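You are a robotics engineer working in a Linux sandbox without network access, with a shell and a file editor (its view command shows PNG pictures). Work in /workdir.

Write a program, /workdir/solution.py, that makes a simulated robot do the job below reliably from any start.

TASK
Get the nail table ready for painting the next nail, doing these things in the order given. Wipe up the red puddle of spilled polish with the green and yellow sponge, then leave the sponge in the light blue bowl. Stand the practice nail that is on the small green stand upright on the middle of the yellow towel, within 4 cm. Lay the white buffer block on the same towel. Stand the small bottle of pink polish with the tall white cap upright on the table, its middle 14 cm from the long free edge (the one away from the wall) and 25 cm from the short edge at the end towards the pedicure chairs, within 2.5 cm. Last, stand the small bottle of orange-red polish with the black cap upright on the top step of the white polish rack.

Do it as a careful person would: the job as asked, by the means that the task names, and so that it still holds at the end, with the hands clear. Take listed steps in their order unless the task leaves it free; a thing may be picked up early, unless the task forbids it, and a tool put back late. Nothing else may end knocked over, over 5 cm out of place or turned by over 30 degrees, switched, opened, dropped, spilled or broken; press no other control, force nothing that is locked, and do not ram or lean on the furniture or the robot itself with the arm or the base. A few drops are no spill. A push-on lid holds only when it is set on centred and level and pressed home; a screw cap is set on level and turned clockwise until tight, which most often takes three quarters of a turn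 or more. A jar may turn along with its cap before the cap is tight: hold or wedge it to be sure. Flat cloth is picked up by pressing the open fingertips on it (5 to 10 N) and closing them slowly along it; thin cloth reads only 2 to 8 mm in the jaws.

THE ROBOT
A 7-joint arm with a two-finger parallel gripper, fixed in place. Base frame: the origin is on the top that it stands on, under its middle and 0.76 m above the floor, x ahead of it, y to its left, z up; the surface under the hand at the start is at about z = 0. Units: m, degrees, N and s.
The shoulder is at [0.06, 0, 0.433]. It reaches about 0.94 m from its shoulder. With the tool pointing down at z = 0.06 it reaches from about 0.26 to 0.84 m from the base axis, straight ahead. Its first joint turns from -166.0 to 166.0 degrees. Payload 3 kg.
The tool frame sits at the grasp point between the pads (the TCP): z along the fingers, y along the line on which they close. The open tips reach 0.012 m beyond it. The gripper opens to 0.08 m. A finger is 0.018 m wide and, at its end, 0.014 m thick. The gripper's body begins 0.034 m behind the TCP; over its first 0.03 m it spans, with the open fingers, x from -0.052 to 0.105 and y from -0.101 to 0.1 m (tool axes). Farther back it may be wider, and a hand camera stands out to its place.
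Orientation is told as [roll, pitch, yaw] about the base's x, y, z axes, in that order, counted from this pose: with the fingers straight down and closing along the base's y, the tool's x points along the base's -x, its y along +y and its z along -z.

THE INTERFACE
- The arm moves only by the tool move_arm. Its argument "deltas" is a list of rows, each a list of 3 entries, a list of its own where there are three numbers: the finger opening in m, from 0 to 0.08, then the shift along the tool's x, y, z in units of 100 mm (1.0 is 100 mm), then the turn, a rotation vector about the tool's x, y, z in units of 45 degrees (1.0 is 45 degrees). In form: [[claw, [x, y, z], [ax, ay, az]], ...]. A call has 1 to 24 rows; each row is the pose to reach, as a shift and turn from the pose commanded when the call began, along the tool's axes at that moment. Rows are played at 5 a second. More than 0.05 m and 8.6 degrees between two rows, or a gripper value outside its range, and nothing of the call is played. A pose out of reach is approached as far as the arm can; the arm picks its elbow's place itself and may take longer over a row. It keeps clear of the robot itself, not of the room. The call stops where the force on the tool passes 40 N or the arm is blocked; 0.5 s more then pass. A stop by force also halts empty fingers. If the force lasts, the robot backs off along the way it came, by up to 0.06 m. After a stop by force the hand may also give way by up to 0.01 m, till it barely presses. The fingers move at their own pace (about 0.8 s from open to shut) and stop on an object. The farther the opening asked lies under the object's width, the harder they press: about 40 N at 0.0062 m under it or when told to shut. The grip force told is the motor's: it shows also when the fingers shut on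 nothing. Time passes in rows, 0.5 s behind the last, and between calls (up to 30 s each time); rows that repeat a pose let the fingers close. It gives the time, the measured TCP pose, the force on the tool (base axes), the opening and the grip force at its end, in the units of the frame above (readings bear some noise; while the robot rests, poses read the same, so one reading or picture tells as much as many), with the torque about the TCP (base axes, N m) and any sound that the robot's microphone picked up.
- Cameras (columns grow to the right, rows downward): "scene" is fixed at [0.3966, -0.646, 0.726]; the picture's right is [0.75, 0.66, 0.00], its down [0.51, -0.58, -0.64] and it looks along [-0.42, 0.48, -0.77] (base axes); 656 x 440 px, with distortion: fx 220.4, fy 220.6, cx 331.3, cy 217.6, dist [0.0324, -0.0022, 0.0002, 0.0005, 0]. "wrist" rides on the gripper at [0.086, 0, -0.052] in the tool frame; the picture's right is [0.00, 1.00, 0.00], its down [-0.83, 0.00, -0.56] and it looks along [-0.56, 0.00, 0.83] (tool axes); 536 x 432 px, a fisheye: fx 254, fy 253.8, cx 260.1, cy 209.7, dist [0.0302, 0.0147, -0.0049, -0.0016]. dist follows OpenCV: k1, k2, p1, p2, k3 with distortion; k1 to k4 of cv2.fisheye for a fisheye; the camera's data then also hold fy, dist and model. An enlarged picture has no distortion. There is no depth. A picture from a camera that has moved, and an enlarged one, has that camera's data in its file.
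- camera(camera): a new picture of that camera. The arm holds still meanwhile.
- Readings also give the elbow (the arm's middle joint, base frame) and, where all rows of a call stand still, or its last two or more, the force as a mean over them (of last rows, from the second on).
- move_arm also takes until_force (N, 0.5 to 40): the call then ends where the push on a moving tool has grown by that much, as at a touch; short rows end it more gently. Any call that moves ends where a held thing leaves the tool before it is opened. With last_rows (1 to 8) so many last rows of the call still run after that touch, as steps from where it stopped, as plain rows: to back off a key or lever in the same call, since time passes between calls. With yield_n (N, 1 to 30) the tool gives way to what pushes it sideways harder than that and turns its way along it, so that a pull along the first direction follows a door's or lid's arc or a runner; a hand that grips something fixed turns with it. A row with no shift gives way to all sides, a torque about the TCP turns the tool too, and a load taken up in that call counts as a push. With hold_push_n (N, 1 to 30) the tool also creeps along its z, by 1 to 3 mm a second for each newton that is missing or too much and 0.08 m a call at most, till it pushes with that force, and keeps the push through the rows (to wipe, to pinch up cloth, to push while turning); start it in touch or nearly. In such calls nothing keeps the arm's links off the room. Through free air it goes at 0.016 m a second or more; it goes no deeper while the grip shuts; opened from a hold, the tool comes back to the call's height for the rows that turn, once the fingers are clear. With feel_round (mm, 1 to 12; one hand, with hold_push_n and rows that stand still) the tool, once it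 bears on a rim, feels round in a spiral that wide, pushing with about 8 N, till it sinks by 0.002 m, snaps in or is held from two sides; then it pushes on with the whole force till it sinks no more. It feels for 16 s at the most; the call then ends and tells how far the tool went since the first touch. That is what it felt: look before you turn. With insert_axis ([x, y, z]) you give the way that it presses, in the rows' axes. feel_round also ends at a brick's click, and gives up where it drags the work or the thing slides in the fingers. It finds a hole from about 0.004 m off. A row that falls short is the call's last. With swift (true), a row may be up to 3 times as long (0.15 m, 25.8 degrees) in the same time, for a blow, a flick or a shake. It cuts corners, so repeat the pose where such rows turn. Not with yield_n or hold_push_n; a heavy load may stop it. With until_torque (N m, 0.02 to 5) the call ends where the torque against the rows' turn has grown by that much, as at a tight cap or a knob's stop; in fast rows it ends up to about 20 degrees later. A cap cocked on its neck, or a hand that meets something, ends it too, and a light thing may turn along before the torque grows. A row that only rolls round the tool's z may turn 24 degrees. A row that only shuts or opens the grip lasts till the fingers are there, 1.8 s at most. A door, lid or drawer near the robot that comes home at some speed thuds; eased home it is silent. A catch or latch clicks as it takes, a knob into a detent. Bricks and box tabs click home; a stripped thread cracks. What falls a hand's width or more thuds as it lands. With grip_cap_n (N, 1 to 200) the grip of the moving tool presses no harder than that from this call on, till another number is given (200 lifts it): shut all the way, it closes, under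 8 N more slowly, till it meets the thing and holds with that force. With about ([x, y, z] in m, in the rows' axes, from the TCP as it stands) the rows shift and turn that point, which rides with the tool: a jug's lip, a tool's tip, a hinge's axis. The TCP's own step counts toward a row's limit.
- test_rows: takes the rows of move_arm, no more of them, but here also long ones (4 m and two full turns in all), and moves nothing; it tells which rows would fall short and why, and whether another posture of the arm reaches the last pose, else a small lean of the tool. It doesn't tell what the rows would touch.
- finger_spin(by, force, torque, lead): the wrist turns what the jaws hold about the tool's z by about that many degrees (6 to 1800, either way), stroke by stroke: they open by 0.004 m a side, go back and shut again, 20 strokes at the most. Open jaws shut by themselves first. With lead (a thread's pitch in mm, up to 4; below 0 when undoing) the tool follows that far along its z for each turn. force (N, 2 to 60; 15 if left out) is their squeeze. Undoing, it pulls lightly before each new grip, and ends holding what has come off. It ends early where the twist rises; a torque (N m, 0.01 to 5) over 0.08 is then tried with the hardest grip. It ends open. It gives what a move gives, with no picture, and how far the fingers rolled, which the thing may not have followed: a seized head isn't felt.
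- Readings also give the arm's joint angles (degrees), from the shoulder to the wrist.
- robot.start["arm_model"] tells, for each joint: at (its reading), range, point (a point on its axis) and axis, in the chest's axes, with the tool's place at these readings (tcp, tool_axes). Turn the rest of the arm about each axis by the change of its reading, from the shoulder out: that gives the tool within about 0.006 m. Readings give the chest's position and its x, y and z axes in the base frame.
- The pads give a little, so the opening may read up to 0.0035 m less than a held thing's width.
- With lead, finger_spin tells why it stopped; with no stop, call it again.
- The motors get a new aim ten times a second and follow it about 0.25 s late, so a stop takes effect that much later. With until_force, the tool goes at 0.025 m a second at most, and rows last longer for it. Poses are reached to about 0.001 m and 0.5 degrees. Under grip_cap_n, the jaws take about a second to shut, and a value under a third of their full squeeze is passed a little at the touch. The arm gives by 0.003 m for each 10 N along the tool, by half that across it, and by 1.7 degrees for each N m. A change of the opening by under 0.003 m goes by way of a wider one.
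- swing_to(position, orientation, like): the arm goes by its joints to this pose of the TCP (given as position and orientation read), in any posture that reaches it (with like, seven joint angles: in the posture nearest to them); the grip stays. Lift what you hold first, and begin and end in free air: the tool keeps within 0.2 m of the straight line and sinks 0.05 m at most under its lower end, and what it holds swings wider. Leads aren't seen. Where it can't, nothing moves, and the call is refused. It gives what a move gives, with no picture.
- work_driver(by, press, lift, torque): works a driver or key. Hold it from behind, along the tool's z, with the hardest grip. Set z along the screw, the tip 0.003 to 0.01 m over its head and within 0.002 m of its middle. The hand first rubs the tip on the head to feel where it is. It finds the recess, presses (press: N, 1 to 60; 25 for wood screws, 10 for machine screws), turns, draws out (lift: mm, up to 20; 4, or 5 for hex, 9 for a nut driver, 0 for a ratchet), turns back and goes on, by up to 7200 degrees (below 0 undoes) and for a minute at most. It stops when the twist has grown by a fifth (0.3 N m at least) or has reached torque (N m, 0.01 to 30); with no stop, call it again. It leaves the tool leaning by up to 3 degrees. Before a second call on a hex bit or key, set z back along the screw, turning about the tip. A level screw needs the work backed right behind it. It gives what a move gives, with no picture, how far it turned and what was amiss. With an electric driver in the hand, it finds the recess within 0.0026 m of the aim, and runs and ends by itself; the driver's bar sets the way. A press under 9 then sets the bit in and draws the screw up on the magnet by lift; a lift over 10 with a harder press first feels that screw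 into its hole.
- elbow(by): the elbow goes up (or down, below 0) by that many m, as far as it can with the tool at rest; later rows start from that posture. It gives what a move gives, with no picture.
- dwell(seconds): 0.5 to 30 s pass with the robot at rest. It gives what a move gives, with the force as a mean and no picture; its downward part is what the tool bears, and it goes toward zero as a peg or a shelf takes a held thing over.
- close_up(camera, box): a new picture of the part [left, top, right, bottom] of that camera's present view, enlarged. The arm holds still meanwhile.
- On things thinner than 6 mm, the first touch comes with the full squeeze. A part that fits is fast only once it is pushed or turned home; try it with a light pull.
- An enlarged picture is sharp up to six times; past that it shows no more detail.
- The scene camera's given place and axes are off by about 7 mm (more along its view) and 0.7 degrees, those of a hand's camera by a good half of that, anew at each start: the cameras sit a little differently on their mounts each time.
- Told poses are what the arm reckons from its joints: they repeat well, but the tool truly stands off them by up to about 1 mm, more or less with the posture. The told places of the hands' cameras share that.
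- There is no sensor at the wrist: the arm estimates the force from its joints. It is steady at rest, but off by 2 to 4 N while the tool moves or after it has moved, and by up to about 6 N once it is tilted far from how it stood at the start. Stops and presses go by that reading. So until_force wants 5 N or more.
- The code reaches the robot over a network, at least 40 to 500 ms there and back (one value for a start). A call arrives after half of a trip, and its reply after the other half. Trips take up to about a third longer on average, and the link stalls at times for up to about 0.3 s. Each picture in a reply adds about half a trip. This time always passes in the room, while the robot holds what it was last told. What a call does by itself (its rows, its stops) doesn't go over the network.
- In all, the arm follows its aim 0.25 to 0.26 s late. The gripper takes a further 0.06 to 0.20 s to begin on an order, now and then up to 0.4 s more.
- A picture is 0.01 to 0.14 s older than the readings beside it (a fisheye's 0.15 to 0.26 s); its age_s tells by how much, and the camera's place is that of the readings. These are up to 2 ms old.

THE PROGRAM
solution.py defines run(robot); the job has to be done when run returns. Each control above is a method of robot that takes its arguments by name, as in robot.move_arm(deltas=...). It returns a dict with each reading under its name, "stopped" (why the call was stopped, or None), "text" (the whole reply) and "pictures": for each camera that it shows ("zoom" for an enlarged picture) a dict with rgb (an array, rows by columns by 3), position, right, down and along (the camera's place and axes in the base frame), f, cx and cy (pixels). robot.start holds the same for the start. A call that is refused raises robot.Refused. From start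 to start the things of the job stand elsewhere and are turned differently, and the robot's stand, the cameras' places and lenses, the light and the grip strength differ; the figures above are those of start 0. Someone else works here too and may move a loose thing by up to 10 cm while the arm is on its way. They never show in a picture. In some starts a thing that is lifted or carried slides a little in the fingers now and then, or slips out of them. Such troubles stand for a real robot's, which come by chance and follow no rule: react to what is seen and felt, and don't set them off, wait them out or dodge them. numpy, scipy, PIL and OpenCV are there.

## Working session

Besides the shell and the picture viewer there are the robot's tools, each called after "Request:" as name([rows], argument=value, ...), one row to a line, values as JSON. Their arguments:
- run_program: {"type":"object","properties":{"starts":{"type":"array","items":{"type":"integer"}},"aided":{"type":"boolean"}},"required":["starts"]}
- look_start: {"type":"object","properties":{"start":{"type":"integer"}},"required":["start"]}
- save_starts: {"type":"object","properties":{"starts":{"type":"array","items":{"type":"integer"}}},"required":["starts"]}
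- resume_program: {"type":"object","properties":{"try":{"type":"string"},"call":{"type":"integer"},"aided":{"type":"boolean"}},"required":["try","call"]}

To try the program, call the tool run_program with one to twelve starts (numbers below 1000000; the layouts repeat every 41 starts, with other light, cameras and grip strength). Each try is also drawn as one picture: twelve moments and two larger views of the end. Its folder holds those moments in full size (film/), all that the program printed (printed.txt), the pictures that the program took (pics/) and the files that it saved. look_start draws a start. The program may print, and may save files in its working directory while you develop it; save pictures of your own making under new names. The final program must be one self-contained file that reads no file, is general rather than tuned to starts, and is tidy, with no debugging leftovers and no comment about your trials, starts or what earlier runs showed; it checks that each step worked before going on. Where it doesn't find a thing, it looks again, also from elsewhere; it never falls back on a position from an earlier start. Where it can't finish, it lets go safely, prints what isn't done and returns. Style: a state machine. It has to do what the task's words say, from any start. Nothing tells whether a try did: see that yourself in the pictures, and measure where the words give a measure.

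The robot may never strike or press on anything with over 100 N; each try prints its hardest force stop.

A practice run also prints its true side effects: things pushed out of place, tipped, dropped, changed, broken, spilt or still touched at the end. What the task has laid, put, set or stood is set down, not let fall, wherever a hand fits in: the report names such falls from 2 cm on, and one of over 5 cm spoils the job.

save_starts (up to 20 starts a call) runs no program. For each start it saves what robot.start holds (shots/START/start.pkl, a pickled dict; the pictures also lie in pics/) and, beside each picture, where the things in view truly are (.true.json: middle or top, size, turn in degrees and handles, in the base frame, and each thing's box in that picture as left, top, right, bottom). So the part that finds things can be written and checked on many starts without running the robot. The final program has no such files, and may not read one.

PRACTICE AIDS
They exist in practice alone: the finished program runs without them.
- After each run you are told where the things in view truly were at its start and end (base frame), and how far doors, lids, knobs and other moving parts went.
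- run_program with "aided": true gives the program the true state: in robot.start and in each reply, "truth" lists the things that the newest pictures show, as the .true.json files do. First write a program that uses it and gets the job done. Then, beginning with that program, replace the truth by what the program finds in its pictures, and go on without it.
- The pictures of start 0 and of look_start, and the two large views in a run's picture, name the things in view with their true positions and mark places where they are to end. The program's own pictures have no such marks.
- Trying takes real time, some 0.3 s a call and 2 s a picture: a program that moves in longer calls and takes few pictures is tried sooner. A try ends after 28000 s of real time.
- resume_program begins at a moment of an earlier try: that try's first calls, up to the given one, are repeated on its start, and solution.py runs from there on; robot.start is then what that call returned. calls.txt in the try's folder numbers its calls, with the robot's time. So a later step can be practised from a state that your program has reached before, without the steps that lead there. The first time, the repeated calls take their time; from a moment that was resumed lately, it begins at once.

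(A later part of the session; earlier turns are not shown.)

```bash
cd /workdir; sed -n 331,620p src/g_job.py; cat dev/t12.py; cat dev/rec.py; cat dev/build.sh
```

```text
    def plan_approach(self):
        """Chooses a grip that suits the place where the thing is and, if it can be, those where it goes."""
        thing = self.chore.thing
        self.scene.furnish(thing)
        grips, costs = self.chore.grips()
        sites = [self.place_site()] + ([self.wipe_site()] if self.must_wipe else [])
        onward = np.sum([self.planner.site_costs(site, grips, self.arm.pose).min(0) for site in sites], axis=0)
        if onward.min() >= BLOCKED:
            raise Trouble(f'the hand has no room where the {thing.name} goes')
        costs = costs + np.minimum(onward - onward.min(), REGRIP)
        for play, trim in ((0.02, 0.0), (0.011, 0.0), (0.011, 0.012), (0.011, 0.024), (0.011, 0.036)):
            self.scene.furnish(thing, trim)
            options = list(self.ways_to_grip(grips, costs, onward > onward.min() + REGRIP, play))
            if self.chore.may_slide and self.drags < 4 and min(option.cost for option in options) > DRAG:
                options += self.ways_to_drag(grips, costs)
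            best = min(options, key=lambda option: option.cost)
            if best.cost < BLOCKED:
                return best
        raise Trouble(f'the hand has no room to take the {thing.name}')

    def grip_sites(self, stances, grips, play):
        """For each skew of the fingers: the site, and the cost of each stance (rows) with each grip (columns)."""
        for skew in np.radians(self.chore.skews):
            site = Site(stances, self.chore.opening(skew, play), self.chore.thing.bulk, skew=skew)
            yield site, self.planner.site_costs(site, grips, self.arm.pose) + 8 * min(abs(skew), 0.7)

    def ways_to_grip(self, grips, grip_costs, must_regrip, play):
        thing = self.chore.thing
        pose = self.scene.poses[thing]
        if pose.is_upright:
            stances = pose @ level_pose(0, 0, 0, YAWS if thing.is_round else YAWS[::18])
        else:
            stances = pose.shifted(0.003 * UP) @ level_pose(0, 0, 0, YAWS[::18])
        for site, costs in self.grip_sites(stances, grips, play):
            costs += grip_costs
            stance, grip = np.unravel_index(costs.argmin(), costs.shape)
            yield Approach(costs.min(), site.tools(grips)[stance, grip], site.gap, grips[grip], must_regrip[grip])

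    def ways_to_drag(self, grips, grip_costs):
        """Straight slides over bare table to the places where the thing is easiest to take."""
        scene, thing, now = self.scene, self.chore.thing, self.arm.pose
        pose = scene.poses[thing]
        shifts = np.vstack([turn('z', pose.yaw + YAWS) @ [way, 0, 0] for way in (0.035, 0.06, 0.09, 0.13, 0.18)])
        slides = [stack([pose.shifted(share * shift) for shift in shifts]) for share in np.linspace(0, 1, 13)]
        room = np.array([scene.room.clearance(slide, thing.bulk) for slide in slides])
        litter = np.array([scene.litter[scene.chart.cells(slide.apply(thing.bulk))].sum(1) for slide in slides])
        free = (room.min(0) >= min(room[0, 0], 0.008)) & (room[-1] >= 0.008)
        free &= is_on_table(scene.table, pose.p + shifts, 0.06)
        if pose.p[2] > 0 or not free.any():
            return
        shifts, ends = shifts[free], (slides[-1][free][:, None] @ level_pose(0, 0, 0, YAWS[::18])).flat()
        costs = np.min([costs for _, costs in self.grip_sites(ends, grips, 0.02)], axis=0) + grip_costs
        costs = costs.reshape(len(shifts), -1).min(1) + 30 * np.linalg.norm(shifts, axis=1) + DRAG
        costs += 60 * (litter.max(0) > litter[0])[free]
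        least = BLOCKED
        for cost, shift in zip(np.sort(costs), shifts[costs.argsort()]):
            if cost + 10 > least:
                return
            pushes, efforts = self.chore.pushes(unit(shift @ pose.R)[:2])
            if len(pushes):
                sweep = [share * shift @ pose.R - 0.005 * UP for share in (0, 0.25, 0.5, 0.75, 1)]
                efforts += self.planner.site_costs(Site(pose[None], 0.0, NO_POINTS, sweep), pushes, now)[0]
                least = min(least, cost + efforts.min())
                yield Approach(cost + efforts.min(), pose @ pushes[efforts.argmin()], 0.0, shift=shift)

    def aim(self):
        """Looks at the thing under the hand and sets the goal true on it. Tells whether it is about where it was."""
        thing, view = self.chore.thing, self.look()
        before = self.scene.poses[thing]
        self.scene.notice_moves(view, but=thing)
        is_hidden = view.sample(view.valid, before.apply(thing.points)).mean() < 0.3
        if not (is_hidden or self.scene.locate(thing, [view], before)):
            raise Trouble(f'the {thing.name} is not seen under the hand')
        after = self.scene.poses[thing]
        self.goal = after @ before.inverse() @ self.goal
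        return np.linalg.norm(after.apply(thing.points) - before.apply(thing.points), axis=1).max() < 0.008

    # ---- the states

    def survey(self):
        """Finds the table, calibrates the camera, finds the things and maps the rest."""
        arm, views = self.arm, []
        azimuth, radius, _, twist, tilt = to_station(arm.pose)
        arm.move_to(from_station([azimuth, min(radius, 0.38), 0.38, twist, tilt]), 0.04)
        for azimuth in (65, 5, -55):
            lookout = from_station([[np.radians(azimuth), 0.27, 0.42, 0.0, np.radians(22)]])
            arm.swing(lookout[0], self.linkage.solve(lookout)[0][0])
            views.append(self.look())
        self.lens.find_tint(views)
        self.lens.calibrate(views)
        self.settle(guess_table(views))
        for _ in range(2):
            views += self.look_all_round()
            self.lens.calibrate(views)
            self.settle(fit_table(views, self.scene.table))
            missing = [thing.name for thing in THINGS if not self.scene.locate(thing, views)]
            if not missing:
                break
        else:
            raise Trouble('not found: ' + ', '.join(missing))
        self.scene.slot = find_slot(views, self.scene.poses[RACK])
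        self.spill = self.scene.puddle = find_puddle(views, self.scene.chart)
        self.scene.map_clutter(views)
        return State.REACH

    def settle(self, table):
        self.scene = Scene(table)
        self.planner = Planner(self.linkage, self.scene.room)

    def search(self):
        """Looks for the chore's thing: round where it was last, then all over the table."""
        thing = self.chore.thing
        if self.look_for(thing, 0.25) or self.scene.locate(thing, self.look_all_round(), may_have_fallen=True):
            return State.REACH
        raise Trouble(f'the {thing.name} is not found')

    def reach(self):
        """Brings the hand down over the thing, and looks twice on the way whether it is still there."""
        for _ in range(4):
            self.approach = self.plan_approach()
            self.goal, self.opening = self.approach.goal, self.approach.opening
            self.travel(backed_off(self.goal, HOVER))
            if self.aim():
                self.arm.claw = self.opening
                self.arm.move_to(backed_off(self.goal, 0.042), 0.02)
                if self.aim():
                    return State.GRIP if self.approach.shift is None else State.DRAG
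                self.back_off(0.04)
        raise Trouble(f'the {self.chore.thing.name} is seen at a new place each time')

    def drag(self):
        """Sets the fingertips on or behind the thing and slides it to where the hand has room to take it."""
        arm, thing, shift = self.arm, self.chore.thing, self.approach.shift
        self.drags += 1
        self.feel_way(self.goal.shifted(-0.004 * UP), 0.004, 5)
        if arm.pose.distance_to(self.goal) > 0.007:
            self.shun(self.goal, f'the hand did not get down ({arm.stopped})')
        pressed = arm.pose.shifted(-0.001 * UP)
        arm.follow(straight(pressed, pressed.shifted(shift)), 0.01, until_force=15)
        self.scene.poses[thing] = self.scene.poses[thing].shifted((arm.pose.p - self.goal.p) * [1, 1, 0])
        self.back_off()
        arm.set_fingers(self.chore.opening())
        return State.REACH if self.scene.locate(thing, [self.look()], self.scene.poses[thing]) else State.SEARCH

    def grip(self):
        arm = self.arm
        self.feel_way(self.goal, 0.005, 7)
        if arm.pose.distance_to(self.goal) > 0.004:
            self.shun(self.goal, f'the hand did not get down ({arm.stopped})')
        arm.set_fingers(0.0, grip_cap_n=self.chore.force)
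        if not self.is_holding():
            raise Trouble(f'the fingers read {arm.gap:.3f} m on the {self.chore.thing.name}')
        self.held = self.approach.hold
        self.back_off()
        self.check_hold()
        return State.PUT_ASIDE if self.approach.must_regrip else State.WIPE if self.must_wipe else State.CARRY

    def put_aside(self):
        """Sets the thing down where the hand can take it in any way."""
        self.bring_to(self.spare_site())
        self.touch_down()
        self.let_go()
        return State.REACH

    def wipe(self):
        """Rubs the sponge to and fro over what is red, in lanes."""
        stance = self.bring_to(self.wipe_site())
        across = stance.local(self.scene.chart.points[self.spill])[:, 1]
        side = np.clip(np.ptp(across) / 2 - 0.018, 0.004, 0.02)
        self.touch_down()
        middle = self.arm.pose.shifted(-0.003 * UP)
        shifts = [(0.0, 0.0, 0.0)]
        for lane in (0.0, side, -side):
            shifts += [(along * STROKE / 2, lane, 0.0) for along in (1, 2, 1, 0, -1, -2, -1, 0) * 2]
        shifts = (np.array(shifts + [(0.0, 0.0, 0.0)]) + np.r_[0, across.min() + np.ptp(across) / 2, 0]) @ stance.R.T
        rubbed = self.arm.play(stack([middle.shifted(shift) for shift in shifts]))
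        self.check_hold()
        if not rubbed:
            self.shun(self.goal, f'the wiping was stopped ({self.arm.stopped})')
        self.wipes += 1
        self.back_off()
        return State.CHECK_WIPE

    def check_wipe(self):
        chart, puddle = self.scene.chart, self.scene.puddle
        views = []
        while len(views) < 3:
            views.append(self.look_at(chart.points[puddle].mean(0), views, 0.24))
            if np.any([view.sample(view.valid, chart.points[puddle]) for view in views], 0).mean() > 0.98:
                break
        red = (share_seen(views, ('reddish',), chart.points) > 0.5) & chart.grown(puddle, 0.008)
        is_clean = red.sum() < 0.04 * puddle.sum()
        if not is_clean and self.wipes < 4:
            self.spill = red
            return State.WIPE
        if red.sum() > 0.15 * puddle.sum():
            raise Trouble('the puddle does not come off')
        self.spill = np.zeros_like(red)
        return State.CARRY

    def carry(self):
        """Brings the thing over its place and looks whether what it goes on is still there."""
        base = self.chore.base
        for _ in range(3):
            self.bring_to(self.place_site())
            if base is None or self.is_unmoved(base):
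                return State.SET_DOWN
            if not self.look_for(base, 0.14, 0.35):
                raise Trouble(f'the {base.name} is not found')
        raise Trouble(f'the {base.name} is seen at a new place each time')

    def is_unmoved(self, thing):
        """Looks at a thing that is partly in sight."""
        pose, views = self.scene.poses[thing], [self.look()]
        seen = refine(thing, pose, views)
        before, after = agreement(thing, pose, views), agreement(thing, seen, views)
        return after > 0.5 and (after - before < 0.08 or seen.distance_to(pose) < 0.008)

    def set_down(self):
        self.touch_down()
        self.let_go()
        return State.CHECK_PLACE

    def check_place(self):
        thing = self.chore.thing
        is_seen = self.scene.locate(thing, [self.look()], self.scene.poses[thing], 0.05)
        if not (is_seen and self.is_in_place(self.chore) or self.look_for(thing, 0.1) and self.is_in_place(self.chore)):
            raise Trouble(f'the {thing.name} is not at its place')
        self.chores.pop(0)
        self.setbacks = self.drags = 0
        return State.REACH if self.chores else State.REVIEW

    def review(self):
        """Looks at all that was set down. From a thing that has left its place on, the chores are done anew."""
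        for index, chore in reversed(list(enumerate(CHORES[:-1]))):
            if not (self.look_for(chore.thing, 0.14) and self.is_in_place(chore, 0.005)):
                self.chores = list(CHORES[index:])
        return State.SEARCH if self.chores else State.WITHDRAW

    def recover(self):
        """Gets the hand clear, and goes on with the thing in it or looks for the thing."""
        if self.spill is None:
            return State.SURVEY
        if self.held is not None and not self.is_holding():
            self.scene.poses[self.chore.thing] = self.scene.at_rest(self.arm.pose @ self.held.inverse())
            self.held = None
        if self.held is None:
            self.arm.set_fingers(max(self.opening, self.arm.gap))
        self.back_off(np.clip(0.16 - self.arm.pose.p[2], 0.01, HOVER))
        if self.held is None:
            return State.SEARCH if self.chores else State.REVIEW
        if self.approach.must_regrip or self.setbacks % 3 == 0:
            return State.PUT_ASIDE
        return State.WIPE if self.must_wipe else State.CARRY

    def give_up(self):
        """Sets a held thing down: on bare table if the hand gets there, else where it is."""
        if self.held is not None and self.is_holding():
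            try:
                self.put_aside()
            except (Trouble, self.robot.Refused):
                self.arm.move_to(self.arm.pose.shifted((0.015 - self.arm.pose.p[2]) * UP), 0.005, until_force=5)
                self.let_go()
        self.held = None
        return State.WITHDRAW

    def withdraw(self):
        if self.scene is not None:
            azimuth, _, _, twist, _ = to_station(self.arm.pose)
            self.travel(from_station([azimuth, 0.38, 0.32, np.clip(twist, -3.0, 1.4), 0.0]))
        return State.DONE


def run(robot):
    Job(robot).run()
"""plans all 41 layouts from the truth, with the clutter of a surveyed one"""
from t7 import *
import replay as R, json, glob; R.__dict__['_log']=open('/dev/null','w')
def truth(s):
    T={}
    for f in glob.glob(f'shots/{s}/pics/*.true.json'):
        d=json.load(open(f))
        for t in d if isinstance(d,list) else d['things']: T[t['name']]=t
    return T
def tf(T): t=T['nail table']; return level_pose(*t['top'][:2],0,np.radians(t['yaw']))
if not os.path.exists('dev/ref.pkl'):
    j=surveyed('runs/013_start9'); k=surveyed('runs/013_start14'); sc=j.scene; A=tf(truth(9)).inverse()
    cl=np.minimum(sc.clutter,ndimage.grey_dilation(k.scene.clutter,5))
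    pickle.dump((cl,sc.litter&ndimage.binary_dilation(k.scene.litter,iterations=3),sc.puddle,sc.slot,[(x.p,x.R) for x in (A@sc.table,A@sc.poses[RACK],A@sc.poses[TOWEL],A@sc.poses[PINK],A@sc.poses[CORAL])],records('runs/013_start9')[:1]),open('dev/ref.pkl','wb'))
cl,lit,pud,slot,rel,recs=pickle.load(open('dev/ref.pkl','rb'))
def make(s):
    T=truth(s); F=tf(T); job=Job(Fake(recs,None)); P=[F@Pose(*x) for x in rel]; job.settle(P[0]); sc=job.scene
    sc.clutter=cl.copy(); sc.is_mapped=True; sc.litter=lit; sc.slot=slot; job.spill=sc.puddle=pud
    sc.poses={RACK:P[1],TOWEL:P[2],PINK:P[3],CORAL:P[4]}
    for th in (SPONGE,BOWL,NAIL,BUFFER):
        t=T[TRUE[th.name]]
        if 'yaw' in t: y=np.radians(t['yaw'])
        else: c=np.array(t['corners'])[:,:2]; e=max([c[1]-c[0],c[2]-c[1]],key=np.linalg.norm); y=np.arctan2(e[1],e[0])
        sc.poses[th]=level_pose(*t['centre'][:2],0,y); sc.clutter[sc.chart.footprint(sc.poses[th].apply(th.points),.012)]=0
    job.arm.pose=from_station([0,.5,.27,0,0]); job.arm.joints=job.linkage.solve(job.arm.pose[None])[0][0]; job.arm.gap=.06
    def swing(p,q): job.arm.pose,job.arm.joints=p,q; return True
    job.arm.swing=swing; job.check_hold=lambda:None
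    return job
def plan(job,verbose):
    sc=job.scene; out=[]
    while job.chores:
        th=job.chore.thing; o=th.name[:2]; odd=False
        try:
            for k in range(4):
                job.arm.gap=.05; a=job.plan_approach(); c=sc.room.clearance(a.goal[None],hand_points(a.opening))[0]
                o+=f' {f2(a.goal)} op={a.opening:.3f} c={c:.3f} ${a.cost:.0f}'; odd|=c<.006
                job.travel(backed_off(a.goal,HOVER))
                if a.shift is not None:
                    o+=f' DRAG{a.shift[:2].round(2)}'; odd=True; sc.poses[th]=sc.poses[th].shifted(a.shift); job.drags+=1; continue
                job.held=a.hold; job.arm.gap=job.chore.size[1]
                if not a.must_regrip: break
                odd=True; sc.poses[th]=job.bring_to(job.spare_site()); job.held=None; o+=f' ASIDE{sc.poses[th].p[:2].round(2)}'
            if job.must_wipe:
                job.bring_to(job.wipe_site()); job.look=lambda:None; job.look_at(sc.chart.points[sc.puddle].mean(0),[],.24)
            sc.poses[th]=job.bring_to(job.place_site()); bc=sc.room.clearance(straight(backed_off(job.goal,.1),job.goal),BODY_POINTS).min(); o+=f' -> {f2(job.goal)} body={bc:.3f}'; odd|=bc<.014
        except Trouble as e: o+=' !!! '+str(e); odd=True
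        if odd or verbose: out.append(o)
        job.chores.pop(0); job.spill=job.spill*False; job.held=None; job.drags=0
    return out
if __name__=='__main__':
    for s in map(int,sys.argv[1:]):
        t0=time.time(); o=plan(make(s),False); o and print(s,f'{time.time()-t0:.0f}s',' | '.join(o),flush=True)


# ======== practice wrapper ========
import pickle, traceback, resource
np.set_printoptions(precision=4, suppress=True, linewidth=220)
TRUE = {'sponge': 'sponge', 'bowl': 'soak bowl', 'practice nail': 'practice nail on the green stand', 'buffer block': 'white buffer block', 'pink polish': 'pink polish', 'orange-red polish': 'coral polish', 'towel': 'yellow hand towel', 'polish rack': 'top step of the polish rack'}
_log = None; _truth = {}
def log(*a): print(*a, file=_log, flush=True)
def fmt(t): s = to_station(t); return f'p={t.p.round(3)} az={np.degrees(s[0]):.0f} r={s[1]:.2f} tw={np.degrees(s[3]):.0f} tilt={np.degrees(s[4]):.0f}'
class Rec:
    def __init__(s, robot, f):
        s.r = robot; s.f = f; s.start = robot.start; s.Refused = robot.Refused; s.n = 0; s.shut = False; s.h = None; s.p = None; s.put('start', {}, robot.start)
    def put(s, name, kw, d):
        if s.f: pickle.dump((name, kw, d), s.f); s.f.flush()
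        if 'deltas' in kw: s.shut = kw['deltas'][-1][0] == 0; s.h = s.h if s.shut else None
        if isinstance(d, dict): s.p = d.get('position', s.p)
        for t in d.get('truth', []) if isinstance(d, dict) else []:
            o = _truth.get(t['name']); c = lambda t: np.array(t.get('centre') or t.get('top'))
            if o and 'pictures' in d and np.linalg.norm(c(o) - c(t)) > 0.006 and 'cap' not in t['name'] and 'swab' not in t['name'] and not (s.shut and c(t)[2] > 0 and np.linalg.norm(c(t) - d.get('position', s.p)) < 0.06): log('      truth:', t['name'], c(o), '->', c(t), 'tilt', t.get('tilt'))
            _truth[t['name']] = t
            if s.shut and 'orientation' in d and t['name'] in TRUE.values() and t['name'] not in ('soak bowl', 'yellow hand towel') and np.linalg.norm(c(t) - d['position']) < 0.06:
                tool = Pose(np.array(d['position']), Rotation.from_euler('xyz', d['orientation'], degrees=True).as_matrix() @ TOOL_DOWN)
                h = np.r_[1000 * tool.local(c(t)), t.get('tilt') or 0]
                if s.h is None or abs(h - s.h).max() > 2.5: log('      inhand', h.round(0)); s.h = h
    def __getattr__(s, name):
        def call(**kw):
            s.n += 1
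            if s.n > 520: log('CALL CAP'); raise SystemExit
            try: d = getattr(s.r, name)(**kw)
            except s.Refused as e:
                s.put(name, kw, str(e)); log(f'   {s.n} {name} REFUSED', e); raise
            if 'position' in d:
                o = {k: v for k, v in kw.items() if k not in ('deltas', 'position', 'orientation', 'like')}
                log(f"   {s.n} {name[:5]} {len(kw.get('deltas', []))} t={d['time_s']:.0f} p={np.array(d['position'])} F={np.round(d['ft_force'], 1)} gap={d['finger_gap']:.4f} q={np.round(d['joint angles']).astype(int)} {o or ''} {d['stopped'] or ''}")
            else: log(f'   {s.n} {name}')
            s.put(name, kw, d)
            return d
        return call
def _wrap(cls, name, after):
    f = getattr(cls, name)
    def g(self, *a, **k):
        r = f(self, *a, **k); after(self, r, *a, **k); return r
    setattr(cls, name, g)
_find = find
def find(thing, views, *a, **k):
    pose, sc = _find(thing, views, *a, **k); t = _truth.get(TRUE[thing.name])
    err = '' if t is None or pose is None else (1000 * (pose.p[:2] - (t.get('centre') or t['top'])[:2])).round(1)
    log(f'  find {thing.name} n={len(views)} score={sc:.2f}', None if pose is None else f'{pose.p.round(3)} yaw={np.degrees(pose.yaw):.0f} up={pose.R[2,2]:.2f}', 'err', err, '' if t is None or pose is None or 'yaw' not in t else f"tyaw={t['yaw']:.0f}")
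    return pose, sc
for _s in State:
    if _s is not State.DONE:
        def _mk(f, n):
            def g(self):
                log(f'{n} [{self.chores[0].thing.name if self.chores else ""}] cpu={time.process_time():.0f}')
                try: return f(self)
                except Exception as e: log('!!!', repr(e)); raise
            return g
        setattr(Job, _s.name.lower(), _mk(getattr(Job, _s.name.lower()), _s.name))
_wrap(Job, 'plan_approach', lambda s, r: log('  plan', fmt(r.goal), f'cost={r.cost:.0f}', 'hold', r.hold and r.hold.p, 'open', round(r.opening, 3), 'REGRIP' * int(r.must_regrip), '' if r.shift is None else f'DRAG {r.shift}', 'clear', s.scene.room.clearance(r.goal[None], hand_points(r.opening))))
_wrap(Job, 'choose', lambda s, r, site, *a: log('  chosen', fmt(r[0] @ r[1]), 'clear', s.scene.room.clearance((r[0] @ r[1])[None], hand_points(site.gap))))
_wrap(Planner, 'path', lambda s, r, a, q, b, pts, ld: r and log(f'  path n={len(r)} top={max(x[0].p[2] for x in r):.2f} cost={s.way_cost(np.vstack([q] + [x[1] for x in r]), pts, ld):.1f}'))
_wrap(Lens, 'calibrate', lambda s, r, v: log('  cal', (s.error * 1000).round(1)))
def run(robot, record=True):
    global _log
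    _log = open('log.txt' if record else '/workdir/dev/replay.txt', 'w')
    job = Job(Rec(robot, open('rec.pkl', 'wb') if record else None))
    try: job.run()
    except (Exception, SystemExit): log(traceback.format_exc()); print('CRASH')
    log('END cpu', time.process_time(), 'mem', resource.getrusage(0).ru_maxrss >> 10)
    return job
#!/bin/bash
# usage: build.sh [dbg]
cd /workdir; cat src/*.py > dev/sol.py
if [ "$1" = dbg ]; then cat dev/sol.py dev/rec.py > solution.py; elif [ "$1" = final ]; then cp dev/sol.py solution.py; fi
```

```bash
cd /workdir; cat src/b_view.py src/c_table.py
```

```text
# ---------------------------------------------------------------------------------------------------- pictures

def within(value, low, high):
    return (value > low) & (value < high)


# Colour classes by redness a, yellowness b and brightness v: logarithms, counted from the bare table top.
COLOURS = {
    'table': lambda a, b, v: within(a, -0.035, 0.045) & within(b, -0.045, 0.075) & (v > -1.0),
    'white': lambda a, b, v: within(a, -0.068, 0.02) & within(b, -0.165, -0.058) & (v > -0.85),
    'wall': lambda a, b, v: within(a, -0.135, -0.072) & within(b, -0.25, -0.14) & (v > -0.9),
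    'floor': lambda a, b, v: within(a, 0.11, 0.25) & within(b, 0.1, 0.32) & (v > -1.0),
    'yellow': lambda a, b, v: within(a, -0.02, 0.2) & (b > 0.17) & (b > 2 * a) & (v > -1.2),
    'green': lambda a, b, v: (a < -0.2) & within(b, -0.17, 0.25) & (v < -0.25),
    'blue': lambda a, b, v: within(a, -0.3, -0.115) & within(b, -0.32, -0.12) & (v > -0.8),
    'pink': lambda a, b, v: (a > 0.24) & within(b, -0.2, 0.03),
    'orange': lambda a, b, v: within(a, 0.28, 0.8) & (b > 0.38 * a) & (v > -1.3),
    'red': lambda a, b, v: (a > 0.5) & within(b, 0.1 * a, 0.55 * a),
    'reddish': lambda a, b, v: a > 0.14,
    'black': lambda a, b, v: (abs(a) < 0.2) & (v < -0.85),
}


def log_colours(rgb):
    r, g, b = np.log(cv2.GaussianBlur(rgb.astype(np.float32), (0, 0), 0.8) + 4).transpose(2, 0, 1)
    return r - g, (r + g) / 2 - b, (r + g + b) / 3


class Lens:
    """The hand camera: its fisheye, how it sits off its told place, and the table's tint as it shows it."""
    RIM = 1.08

    def __init__(self, picture):
        self.f = np.array([picture['f'], picture.get('fy', picture['f'])])
        self.centre = np.array([picture['cx'], picture['cy']])
        self.dist = np.r_[picture['dist'][::-1], 1.0]
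        self.shape = picture['rgb'].shape[:2]
        self.rays = self.to_rays(np.dstack(np.meshgrid(np.arange(self.shape[1]), np.arange(self.shape[0]))))
        self.error = np.zeros(6)
        self.tint = None

    def to_rays(self, pixels):
        flat = (pixels - self.centre) / self.f
        radius = np.linalg.norm(flat, axis=-1, keepdims=True) + 1e-9
        angle = radius
        for _ in range(6):
            angle = radius / np.polyval(self.dist, angle ** 2)
        return np.concatenate([flat / radius * np.sin(angle), np.cos(angle)], -1)

    def to_pixels(self, points):
        radius = np.hypot(points[..., 0], points[..., 1]) + 1e-9
        angle = np.minimum(np.arctan2(radius, points[..., 2]), 1.4)
        return points[..., :2] * (angle * np.polyval(self.dist, angle ** 2) / radius)[..., None] * self.f + self.centre

    def correction(self, error=None):
        error = self.error if error is None else error
        return Pose(error[:3], Rotation.from_rotvec(error[3:]).as_matrix())

    def calibrate(self, views):
        """Finds the mounting error that makes the views agree on where the table's paint spots are."""
        spots = [view.spot_rays() for view in views]
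        owner = np.repeat(np.arange(len(views)), [len(rays) for rays in spots])
        stiffness = np.repeat([0.004, 0.007], 3) ** -2.0

        def on_table(error):
            cameras = [view.told @ self.correction(error) for view in views]
            return np.vstack([meet_level(c.p, rays @ c.R.T, 0.0)[:, :2] for c, rays in zip(cameras, spots)])

        for spread in np.geomspace(0.012, 0.0015, 30):
            places = on_table(self.error)
            slopes = np.dstack([(on_table(self.error + step) - places) / 1e-4 for step in 1e-4 * np.eye(6)])
            pairs = cKDTree(places).query_pairs(3 * spread, output_type='ndarray')
            i, j = pairs[owner[pairs[:, 0]] != owner[pairs[:, 1]]].T
            gaps, slopes = places[i] - places[j], slopes[i] - slopes[j]
            weights = np.exp(-0.5 * (gaps ** 2).sum(1) / spread ** 2) / spread ** 2 / len(views)
            self.error = self.error - np.linalg.solve(
                np.einsum('n,nai,naj->ij', weights, slopes, slopes) + np.diag(stiffness),
                np.einsum('n,nai,na->i', weights, slopes, gaps) + stiffness * self.error)

    def find_tint(self, views):
        """The table's tint is the commonest one among the bright things seen ahead of the robot."""
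        tints = []
        for view in views:
            ground = view.ground()
            near = view.valid & (np.hypot(ground[..., 0], ground[..., 1]) < 0.55) & (ground[..., 0] > 0)
            near &= view.v > np.median(view.v[near]) - 0.3
            tints.append(np.c_[view.a[near], view.b[near]])
        tints = np.vstack(tints)
        counts, a, b = np.histogram2d(*tints.T, np.arange(-0.5, 0.7, 0.01))
        i, j = np.unravel_index(ndimage.gaussian_filter(counts, 1.5).argmax(), counts.shape)
        self.tint = np.median(tints[(abs(tints - [a[i], b[j]]) < 0.04).all(1)], axis=0)


def meet_level(origin, rays, height):
    """Where rays meet a level plane; those that don't point down end far away."""
    return origin + rays * ((height - origin[2]) / np.minimum(rays[..., 2:], -0.02))


class View:
    """One picture of the hand camera. Screens are the (frame, box) pairs that stand in the way, like the hand."""

    def __init__(self, picture, lens, screens):
        self.lens = lens
        axes = np.array([picture['right'], picture['down'], picture['along']]).T
        self.told = Pose(np.array(picture['position'], float), Rotation.from_matrix(axes).as_matrix())
        self.green = np.ascontiguousarray(picture['rgb'][..., 1])
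        self.a, self.b, self.v = log_colours(picture['rgb'])
        self.valid = (lens.rays[..., 2] > np.cos(Lens.RIM)) & ~self.hidden_by(screens)
        self.exposure = None
        self.masks = {}

    @property
    def camera(self):
        return self.told @ self.lens.correction()

    def hidden_by(self, screens):
        hidden = np.zeros(self.lens.rays[::2, ::2].shape[:2], bool)
        for frame, (low, high) in screens:
            camera = frame.inverse() @ self.camera
            rays = self.lens.rays[::2, ::2] @ camera.R.T + 1e-9
            near, far = (np.subtract(low, 0.003) - camera.p) / rays, (np.add(high, 0.003) - camera.p) / rays
            hidden |= np.minimum(near, far).max(-1).clip(0) < np.maximum(near, far).min(-1)
        return cv2.resize(hidden.astype(np.uint8), self.lens.shape[::-1], interpolation=cv2.INTER_NEAREST) > 0

    def project(self, points):
        return self.lens.to_pixels(self.camera.local(points))

    def ground(self, height=0.0):
        """For each pixel, where it meets the level plane at this height."""
        camera = self.camera
        return meet_level(camera.p, self.lens.rays @ camera.R.T, height)

    def sample(self, image, points):
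        """The image's values where these points show; zero outside the picture."""
        pixels = np.rint(self.project(points)).astype(np.int32) + 1
        padded = np.pad(image, 1)
        return padded[pixels[..., 1].clip(0, padded.shape[0] - 1), pixels[..., 0].clip(0, padded.shape[1] - 1)]

    def mask(self, colour):
        if colour not in self.masks:
            a, b = self.a - self.lens.tint[0], self.b - self.lens.tint[1]
            if self.exposure is None:
                plain = self.valid & (abs(a - 0.03) < 0.08) & within(b, -0.14, 0.4)
                self.exposure = np.percentile(self.v[plain if plain.any() else self.valid], 60)
            self.masks[colour] = COLOURS[colour](a, b, self.v - self.exposure) & self.valid
        return self.masks[colour]

    def blobs(self, colour, least=12):
        """The connected patches of a colour, each as its pixels' rows and columns."""
        mask = cv2.morphologyEx(self.mask(colour).astype(np.uint8), cv2.MORPH_OPEN, np.ones((2, 2), np.uint8))
        labels, _ = ndimage.label(mask)
        return [patch for patch in ndimage.value_indices(labels, ignore_value=0).values() if len(patch[0]) >= least]

    def spot_rays(self):
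        """Rays, in the camera's axes, to small dark spots on a plain ground."""
        sharp = cv2.GaussianBlur(self.green.astype(np.float32), (0, 0), 0.8)
        depth = np.log(cv2.medianBlur(self.green, 13) + 5.0) - np.log(sharp + 5)
        _, _, stats, _ = cv2.connectedComponentsWithStats((depth > 0.09).astype(np.uint8))
        valid, spots = np.pad(self.valid, 4), []
        for x, y, width, height, area in stats[1:]:
            if area < 3 or max(width, height) > 14 or not valid[y:y + height + 8, x:x + width + 8].all():
                continue
            patch = depth[y - 4:y + height + 4, x - 4:x + width + 4]
            if abs(np.r_[patch[0], patch[-1], patch[:, 0], patch[:, -1]]).max() < 0.07:
                row, column = ndimage.center_of_mass(np.maximum(patch - 0.3 * patch.max(), 0))
                spots.append((x - 4 + column, y - 4 + row))
        return self.lens.to_rays(np.reshape(spots, (-1, 2)))


# ---------------------------------------------------------------------------------------------- finding things

class Outline:
    """Compares a thing's drawn parts with the colours of one view, in a window round a first guess."""

    def __init__(self, view, thing, guess, slack=0.02):
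        self.thing = thing if guess.is_upright else thing.fallen
        self.lens, self.camera = view.lens, view.camera
        points = guess.apply(thing.points)
        pixels = view.project(points)
        margin = 4 + slack * self.lens.f[0] / np.linalg.norm(points.mean(0) - self.camera.p)
        size = np.array(self.lens.shape[::-1])
        self.origin = (pixels.min(0) - margin).clip(0, size - 2).astype(int)
        end = (pixels.max(0) + margin).clip(self.origin + 2, size).astype(int)
        window = np.s_[self.origin[1]:end[1], self.origin[0]:end[0]]
        self.in_sight = view.sample(view.valid, points).mean()
        self.valid = view.valid[window]
        self.seen = {colour: view.mask(colour)[window] for colour, _ in self.thing.parts if colour}
        self.bare = (view.mask('table') | view.mask('wall'))[window]
        self.loss = 0.4 * self.valid + 0.6 * self.bare
        self.gain = {colour: cv2.GaussianBlur(np.where(seen, 1, -self.loss).astype(np.float32), (0, 0), 1.0)
                     for colour, seen in self.seen.items()}
        self.gain[None] = 0.5 * self.gain[thing.main_colour].clip(0)
        self.area = sum(cover.sum() for cover in self.draw(guess).values()) + 1.0

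    def draw(self, pose):
        """How much of each pixel each colour covers; later parts hide earlier ones."""
        in_camera = self.camera.inverse() @ pose
        covers = {colour: np.zeros(self.valid.shape, np.uint8) for colour, _ in self.thing.parts}
        for colour, points in self.thing.parts:
            pixels = self.lens.to_pixels(in_camera.apply(points)) - self.origin
            hull = cv2.convexHull(np.rint(pixels * 16).astype(np.int32))
            for other, cover in covers.items():
                cv2.fillConvexPoly(cover, hull, 255 * (other == colour), cv2.LINE_AA, 4)
        return {colour: cover / np.float32(255) for colour, cover in covers.items()}

    def fitness(self, pose):
        return sum(np.vdot(cover, self.gain[colour]) for colour, cover in self.draw(pose).items()) / self.area

    def likeness(self, pose):
        """The overlap, from 0 to 1, of the drawn parts with their colours, marked down for colour round them."""
        covers, hits, misses = self.draw(pose), 0, 0
        outside = sum(covers.values()) < 0.5
        for colour, seen in self.seen.items():
            drawn = covers[colour] > 0.5
            reach = 3 + 2 * int(0.25 * np.sqrt(drawn.sum()))
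            near = cv2.dilate(drawn.astype(np.uint8), np.ones((reach, reach), np.uint8)) > 0
            hits += (drawn & seen).sum()
            misses += self.loss[drawn & ~seen].sum() + (near & seen & outside).sum()
        return hits / (hits + misses + 1)

    def see_through(self, pose):
        """The share of the coloured parts through which bare table or wall shows."""
        drawn = sum(cover for colour, cover in self.draw(pose).items() if colour) > 0.9
        return (drawn & self.bare).sum() / (drawn.sum() + 1)


def best_pose(outlines, pose_of, steps):
    """The pose, of those that pose_of makes from some numbers near zero, that fits the outlines best."""
    def misfit(x):
        pose = pose_of(x * steps)
        return -sum(outline.fitness(pose) for outline in outlines)

    x = np.zeros(len(steps))
    for size in (1.0, 0.4):
        simplex = x + size * np.vstack([np.zeros(len(steps)), np.eye(len(steps))])
        x = minimize(misfit, x, method='Nelder-Mead',
                     options={'initial_simplex': simplex, 'xatol': 0.04, 'fatol': 1.0, 'maxfev': 40 * len(steps)}).x
    return pose_of(x * steps)


def outlines_of(thing, pose, views, slack):
    outlines = [Outline(view, thing, pose, slack) for view in views]
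    least = max([0.1] + [outline.in_sight / 2 for outline in outlines])
    return [outline for outline in outlines if outline.in_sight > least]


def nail_yaw(foot, views, otherwise):
    """The way that the red nail points on its round stand."""
    spread = np.zeros((2, 2))
    for view in views:
        ground = (view.ground(foot[2] + NAIL.size[2]) - foot)[..., :2]
        for points in (ground[patch] for patch in view.blobs('reddish', 20)):
            if np.linalg.norm(points.mean(0)) < 0.008 and np.linalg.norm(points, axis=1).max() < 0.024:
                spread += len(points) * np.cov(points.T)
    return np.arctan2(2 * spread[0, 1], spread[0, 0] - spread[1, 1]) / 2 if spread.any() else otherwise


def refine(thing, guess, views):
    """Slides and turns a guess on its level till it fits the views."""
    step = max(0.004, 0.04 * thing.size.max())
    outlines = sorted(outlines_of(thing, guess, views, 5 * step), key=lambda o: -o.in_sight * o.likeness(guess))[:3]
    if guess.is_upright and (thing.is_round or thing is NAIL):
        pose = best_pose(outlines, lambda x: guess.shifted(np.r_[x, 0]), np.array([step, step]))
        return level_pose(*pose.p, nail_yaw(pose.p, views, guess.yaw)) if thing is NAIL else pose
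    return best_pose(outlines, lambda x: Pose(guess.p + np.r_[x[:2], 0], turn('z', x[2]) @ guess.R),
                     np.array([step, step, 0.12]))


def agreement(thing, pose, views):
    """The likeness in the better half of the views that have the pose in sight, less what shows through."""
    outlines = outlines_of(thing, pose, views, 0.01)
    if not outlines:
        return 0.0
    scores = sorted((outline.likeness(pose) for outline in outlines), reverse=True)
    return np.mean(scores[:len(scores) // 2 + 1]) - np.mean([outline.see_through(pose) for outline in outlines])


def guesses(thing, view):
    """First guesses at a standing thing's pose, from the patches of its main colour that are about its size."""
    points = np.vstack([points for colour, points in thing.parts if colour == thing.main_colour])
    middle, size = (points.min(0) + points.max(0)) / 2, np.ptp(points, axis=0)
    length, width = max(size[:2]), min(size[:2])
    ground = view.ground(middle[2])[..., :2]
    for patch in view.blobs(thing.main_colour):
        (x, y), sides, angle = cv2.minAreaRect(ground[patch].astype(np.float32))
        if 0.6 * length < max(sides) < 1.3 * length + 1.5 * size[2] and min(sides) > 0.35 * width:
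            yaw = np.radians(angle + 90 * ((sides[1] > sides[0]) != (size[1] > size[0])))
            for half in (0, np.pi) if abs(middle[0]) > 0.01 else (0,):
                yield level_pose(x, y, 0.0, yaw + half) @ level_pose(-middle[0], -middle[1])


def find(thing, views, candidates, doubt, may_have_fallen):
    """The pose near one of the candidates that fits the views best, less the doubt about it, and its agreement."""
    def merit(pose):
        return agreement(thing, pose, views) - doubt(pose)

    leaders = []
    for guess in sorted(candidates, key=merit, reverse=True):
        if len(leaders) < 4 and all(guess.distance_to(other) > 0.02 for other in leaders):
            leaders.append(refine(thing, guess, views))
    if may_have_fallen and thing.fallen:
        on_side = level_pose(0, 0, BOTTLE_RADIUS, YAWS[::2]) @ Pose(np.array([-0.015, 0, 0]), turn('y', np.pi / 2))
        leaders += [refine(thing, max(on_side.shifted(pose.p), key=merit), views) for pose in leaders]
    best = max(leaders, key=merit, default=None)
    return best, 0.0 if best is None else agreement(thing, best, views)


# --------------------------------------------------------------------------------------------------- the table
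# The table's frame has its origin at the corner of the long free edge and the end by the pedicure chairs, which
# is the left end as one faces the wall. Its x points to the wall and its y to the left: the table lies at y < 0.

def level_grid(xs, ys, z=0.0):
    return np.dstack(np.meshgrid(xs, ys, [z], indexing='ij'))


def share_seen(views, colours, points):
    """For each point, the share of the views with it in sight that show one of these colours there."""
    hits = sum(view.sample(np.any([view.mask(c) for c in colours], 0), points).astype(float) for view in views)
    return hits / np.maximum(sum(view.sample(view.valid, points).astype(float) for view in views), 1)


def guess_table(views):
    """The table's frame, roughly: where a top of its size covers most table and least floor, and meets the wall."""
    cell, half = 0.01, 150
    ticks = cell * np.arange(-half, half + 1)
    top, floor, wall = (share_seen(views, colours, level_grid(ticks, ticks))
                        for colours in (('table', 'yellow'), ('floor',), ('wall',)))
    depth, length = round(TABLE_DEPTH / cell), round(TABLE_LENGTH / cell)
    fits = []
    for degrees in range(0, 360, 2):
        spin = cv2.getRotationMatrix2D((half, half), -degrees, 1.0)
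        inside, behind = (cv2.warpAffine(image, spin, top.shape) for image in (top - floor - wall, wall - floor))
        score = cv2.boxFilter(inside, -1, (length, depth), anchor=(length - 1, 0), normalize=False)
        score[:-depth] += cv2.boxFilter(behind, -1, (length, 15), anchor=(length - 1, 0), normalize=False)[depth:]
        i, j = np.unravel_index(score.argmax(), score.shape)
        fits.append((score[i, j], degrees, ticks[i], ticks[j]))
    score, degrees, x, y = max(fits)
    if score < 0.2 * depth * length:
        raise Trouble('the table is not in sight')
    return level_pose(0, 0, 0, np.radians(degrees)) @ level_pose(x, y)


def table_edge(views, frame, along, place):
    """Offset and slope of the step from table to no table; place(along, outward) gives table coordinates."""
    outward = np.arange(-0.15, 0.15, 0.002)
    points = np.dstack(np.broadcast_arrays(*place(along[:, None], outward), 0.0))
    share = share_seen(views, ('table', 'yellow'), frame.apply(points))
    step = ndimage.correlate1d(share, np.r_[np.ones(10), -np.ones(10)] / 10, mode='nearest')
    clear = step.max(1) > 0.5
    along, across = along[clear], outward[step.argmax(1)][clear] - 0.001
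    lines = [np.polyfit(along[[i, j]], across[[i, j]], 1)
             for i, j in itertools.combinations(range(0, len(along), 4), 2) if along[j] - along[i] > 0.1]
    lines = [line for line in lines if abs(line[0]) < 0.08]
    if not lines:
        raise Trouble("the table's edge is not in sight")
    on_line = max((abs(np.polyval(line, along) - across) < 0.004 for line in lines), key=np.sum)
    return np.polyfit(along[on_line], across[on_line], 1)[::-1]


def fit_table(views, frame):
    """Sets a rough frame of the table true on the free edge and on the end."""
    for _ in range(2):
        offset, slope = table_edge(views, frame, np.arange(-TABLE_LENGTH, 0, 0.01), lambda along, out: (-out, along))
        frame = frame @ level_pose(-offset, 0, 0, np.arctan(slope))
    offset, slope = table_edge(views, frame, np.arange(0.02, TABLE_DEPTH - 0.1, 0.005), lambda *place: place)
    return frame @ level_pose(0, offset + slope * TABLE_DEPTH / 3)


def is_on_table(frame, points, margin=0.0):
    x, y, _ = np.moveaxis(frame.local(points), -1, 0)
    return within(x, margin, TABLE_DEPTH - margin) & within(-y, margin, TABLE_LENGTH - margin)


class Chart:
    """A grid of cells over the table, for maps of what lies and stands on it."""
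    CELL = 0.004
    TALLEST = 0.24          # taken for the height of what no view shows

    def __init__(self, table):
        self.table = table
        self.frame = table @ level_pose(-0.3, -TABLE_LENGTH - 0.1)
        self.points = self.frame.apply(level_grid(np.arange(0, TABLE_DEPTH + 0.31, self.CELL),
                                                  np.arange(0, TABLE_LENGTH + 0.2, self.CELL)))
        self.shape = self.points.shape[:2]
        self.on_table = is_on_table(table, self.points)

    def cells(self, points):
        cells = np.rint(self.frame.local(points)[..., :2] / self.CELL).astype(np.int32)
        return cells[..., 0].clip(0, self.shape[0] - 1), cells[..., 1].clip(0, self.shape[1] - 1)

    def grown(self, cover, margin):
        size = 2 * round(margin / self.CELL) + 1
        return cv2.dilate(cover.astype(np.uint8), cv2.getStructuringElement(cv2.MORPH_ELLIPSE, (size, size))) > 0

    def footprint(self, points, margin=0.0):
        """The cells under the convex hull of some points."""
        hull = cv2.convexHull(np.rint(self.frame.local(points)[:, 1::-1] / self.CELL * 16).astype(np.int32))
        return self.grown(cv2.fillConvexPoly(np.zeros(self.shape, np.uint8), hull, 1, cv2.LINE_8, 4), margin)

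    def background(self, view, flat):
        """The pixels that show the bare table, the wall, the floor or the flat things at these cells."""
        ground = view.ground()
        on_table, behind = is_on_table(self.table, ground, -0.01), self.table.local(ground)[..., 0] > TABLE_DEPTH
        clear = (on_table & view.mask('table') | behind & view.mask('wall')
                 | ~on_table & ~behind & view.mask('floor')
                 | flat[self.cells(ground)] & (view.mask('yellow') | view.mask('reddish')))
        return cv2.erode(clear.astype(np.uint8), np.ones((3, 3), np.uint8)) > 0

    def carve(self, views, flat):
        """Heights of what stands on the table: each column ends where the views show a gap in it."""
        backgrounds = [self.background(view, flat) for view in views]
        heights = np.zeros(self.shape, np.float32)
        growing = is_on_table(self.table, self.points, 0.02) & ~self.footprint(box_corners(*PLATE), 0.012)
        for z in np.arange(0.008, self.TALLEST, 0.008):
            points = self.points[growing] + z * UP
            empty = np.any([view.sample(clear, points) for view, clear in zip(views, backgrounds)], 0)
            heights[growing] = np.where(empty, heights[growing], z)
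            growing &= heights > z - 0.02
        heights = cv2.morphologyEx(heights, cv2.MORPH_OPEN, np.ones((3, 3), np.uint8))
        return heights * self.grown(heights > 0.015, 0.008)

    def long_marks(self, views, screens):
        """The cells of the patches that don't look like the table and are too long for spots of paint."""
        votes, points = np.zeros(self.shape), self.points + 0.003 * UP
        for view in views:
            votes += view.sample((view.mask('table') - 0.55) * (view.valid & ~view.hidden_by(screens)), points)
        marked = (votes < 0) & self.on_table & ~self.footprint(box_corners(*PLATE), 0.05)
        labels, _ = ndimage.label(self.grown(marked, 0.004))
        lengths = [0] + [max(side.stop - side.start for side in box) for box in ndimage.find_objects(labels)]
        return np.take(lengths, labels) * self.CELL > 0.04


def patches_touching(cover, region):
    labels, _ = ndimage.label(cover)
    return cover & np.isin(labels, labels[region])


def find_puddle(views, chart):
    """The cells of the largest flat red patch on the table."""
    labels, count = ndimage.label((share_seen(views, ('red',), chart.points) > 0.6) & chart.on_table)
    areas = np.bincount(labels.ravel(), minlength=2)[1:] * chart.CELL ** 2
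    if areas.max() < 0.0008:
        raise Trouble('the puddle is not in sight')
    return labels == 1 + areas.argmax()


def find_slot(views, rack):
    """From where to where along the rack its top step is free."""
    along = np.arange(-0.16, 0.161, 0.004)
    above_step = np.stack(np.meshgrid(along, [-0.008, 0.0, 0.008], TOP_STEP + np.arange(0.008, 0.07, 0.008),
                                      indexing='ij'), -1)[..., [1, 0, 2]]
    clear = share_seen(views, ('white', 'wall', 'table'), rack.apply(above_step)).mean((1, 2))
    labels, count = ndimage.label(clear > 0.75 * clear.max())
    free = along[labels == 1 + np.bincount(labels)[1:].argmax()]
    if np.ptp(free) < 0.05:
        raise Trouble("no free place is in sight on the rack's top step")
    return free[0], free[-1]
```

```bash
cd /workdir; cat dev/t23.py dev/t7.py dev/ed.py; ls runs | tail -30
```

```text
from t7 import *
import replay as R; R.__dict__['_log']=open('/dev/null','w')
ims=[]
for f in sys.argv[1:]:
    j=surveyed('runs/'+f); sc=j.scene; im=cv2.applyColorMap((sc.clutter/.25*255).astype(np.uint8),cv2.COLORMAP_JET)
    im[sc.litter&(sc.clutter==0)]=(128,128,128)
    for th,p in sc.poses.items(): fp=sc.chart.footprint(p.apply(th.points)); im[fp&~ndimage.binary_erosion(fp)]=255
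    fp=sc.chart.footprint(box_corners(*PLATE)); im[fp&~ndimage.binary_erosion(fp)]=(255,0,255)
    im=cv2.resize(np.ascontiguousarray(im[:60:-1,::-1]),None,fx=1.5,fy=1.5,interpolation=0); cv2.putText(im,f,(5,290),0,.6,(0,255,255),2); ims.append(im)
cv2.imwrite('dev/o.png',np.vstack([np.hstack(ims[a:a+2]) for a in range(0,len(ims),2)]))
"""plans the whole job from the survey of recorded tries"""
from replay import *
def surveyed(folder):
    recs=records(folder); job=Job(Fake(recs,None)); views=[]
    for n,k,d in recs[1:]:
        if isinstance(d,dict) and 'position' in d: job.arm.read(d)
        if n=='camera':
            job.arm.picture=lambda:d['pictures']['wrist']; v=job.look(); v.rgb=d['pictures']['wrist']['rgb']; v.n=len(views); views.append(v)
            if len(views)==11: break
    job.lens.find_tint(views[:3]); job.lens.calibrate(views[:3]); f=guess_table(views[:3]); job.lens.calibrate(views); job.settle(fit_table(views,f)); sc=job.scene
    ok=[sc.locate(t,views) for t in THINGS]; assert all(ok),ok
    sc.slot=find_slot(views,sc.poses[RACK]); job.spill=sc.puddle=find_puddle(views,sc.chart); sc.map_clutter(views); job.views=views
    job.truth={t['name']:t for t in recs[0][2].get('truth',[])}
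    return job
def f2(t): s = to_station(t); return f'r={s[1]:.2f} tw={np.degrees(s[3]):.0f} ti={np.degrees(s[4]):.0f}'
def plan_all(job):
    sc=job.scene
    def go(g,pts,ld):
        P,Q=job.planner.path(job.arm.pose,job.arm.joints,backed_off(g,HOVER),pts,ld); c=job.planner.way_cost(np.vstack([job.arm.joints,Q]),pts,ld); job.arm.pose,job.arm.joints=P[-1],Q[-1]
        return f'[{len(P)} {P.p[:,2].max():.2f} {c:.0f} j5,6={np.degrees(Q[-1][4]):.0f},{np.degrees(Q[-1][5]):.0f}]'
    while job.chores:
        t0=time.time(); th=job.chore.thing; o=th.name[:4]
        try:
            job.plan_grip(); o+=f' {f2(job.goal)} off={job.next_hold.p[0]} op={job.opening:.3f} c={sc.room.clearance(job.goal[None],hand_points(job.opening))[0]:.3f}'
            sc.furnish(); o+=go(job.goal,hand_points(.05),False)
            job.held=job.next_hold; sc.furnish(th)
            for site in ([job.wipe_site()] if th is SPONGE else [])+[job.place_site()]:
                st,_=job.choose(site,job.held[None]); g=st@job.held
                o+=f' | {f2(g)} c={sc.room.clearance(g[None],hand_points(site.gap))[0]:.3f}'+go(g,np.vstack([hand_points(.04),job.held.local(th.bulk)]),True)
            sc.poses[th]=st
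        except Trouble as e: o+=' !!! '+str(e)
        print('  ',o,f'{time.time()-t0:.1f}s'); job.chores.pop(0); job.spill=job.spill*False; job.held=None
if __name__=='__main__':
    import replay as R; R.__dict__['_log']=open('/dev/null','w')
    for f in sys.argv[1:]:
        job=surveyed('runs/'+f); n=job.scene.poses[NAIL]; t=job.truth[TRUE[NAIL.name]]
        print(f,'nail',(n.p[:2]-t['centre'][:2]).round(4),round(np.degrees(n.yaw)-t['yaw'])%180,round(agreement(NAIL,n,job.views),2)); plan_all(job)
def sub(f,a,b,n=1):
    f='/workdir/src/'+f if '/' not in f else f
    s=open(f).read(); assert s.count(a)>=1,(f,a[:80]); open(f,'w').write(s.replace(a,b) if n==0 else s.replace(a,b,n))
def between(f,a,b,new):
    """replace from the start of a up to (not including) b; b=None -> to the end"""
    f='/workdir/src/'+f if '/' not in f else f
    s=open(f).read(); i=s.index(a); j=len(s) if b is None else s.index(b,i+1); open(f,'w').write(s[:i]+new+s[j:])
022_start70
022_start74
022_start78
023_start6
024_start107
024_start42
024_start43
024_start48
024_start49
024_start51
024_start52
024_start53
024_start54
024_start63
024_start67
024_start98
025_start26
025_start6
026_start108
026_start139
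026_start148
026_start59
026_start60
026_start64
026_start69
026_start71
026_start72
026_start73
026_start75
026_start95
```

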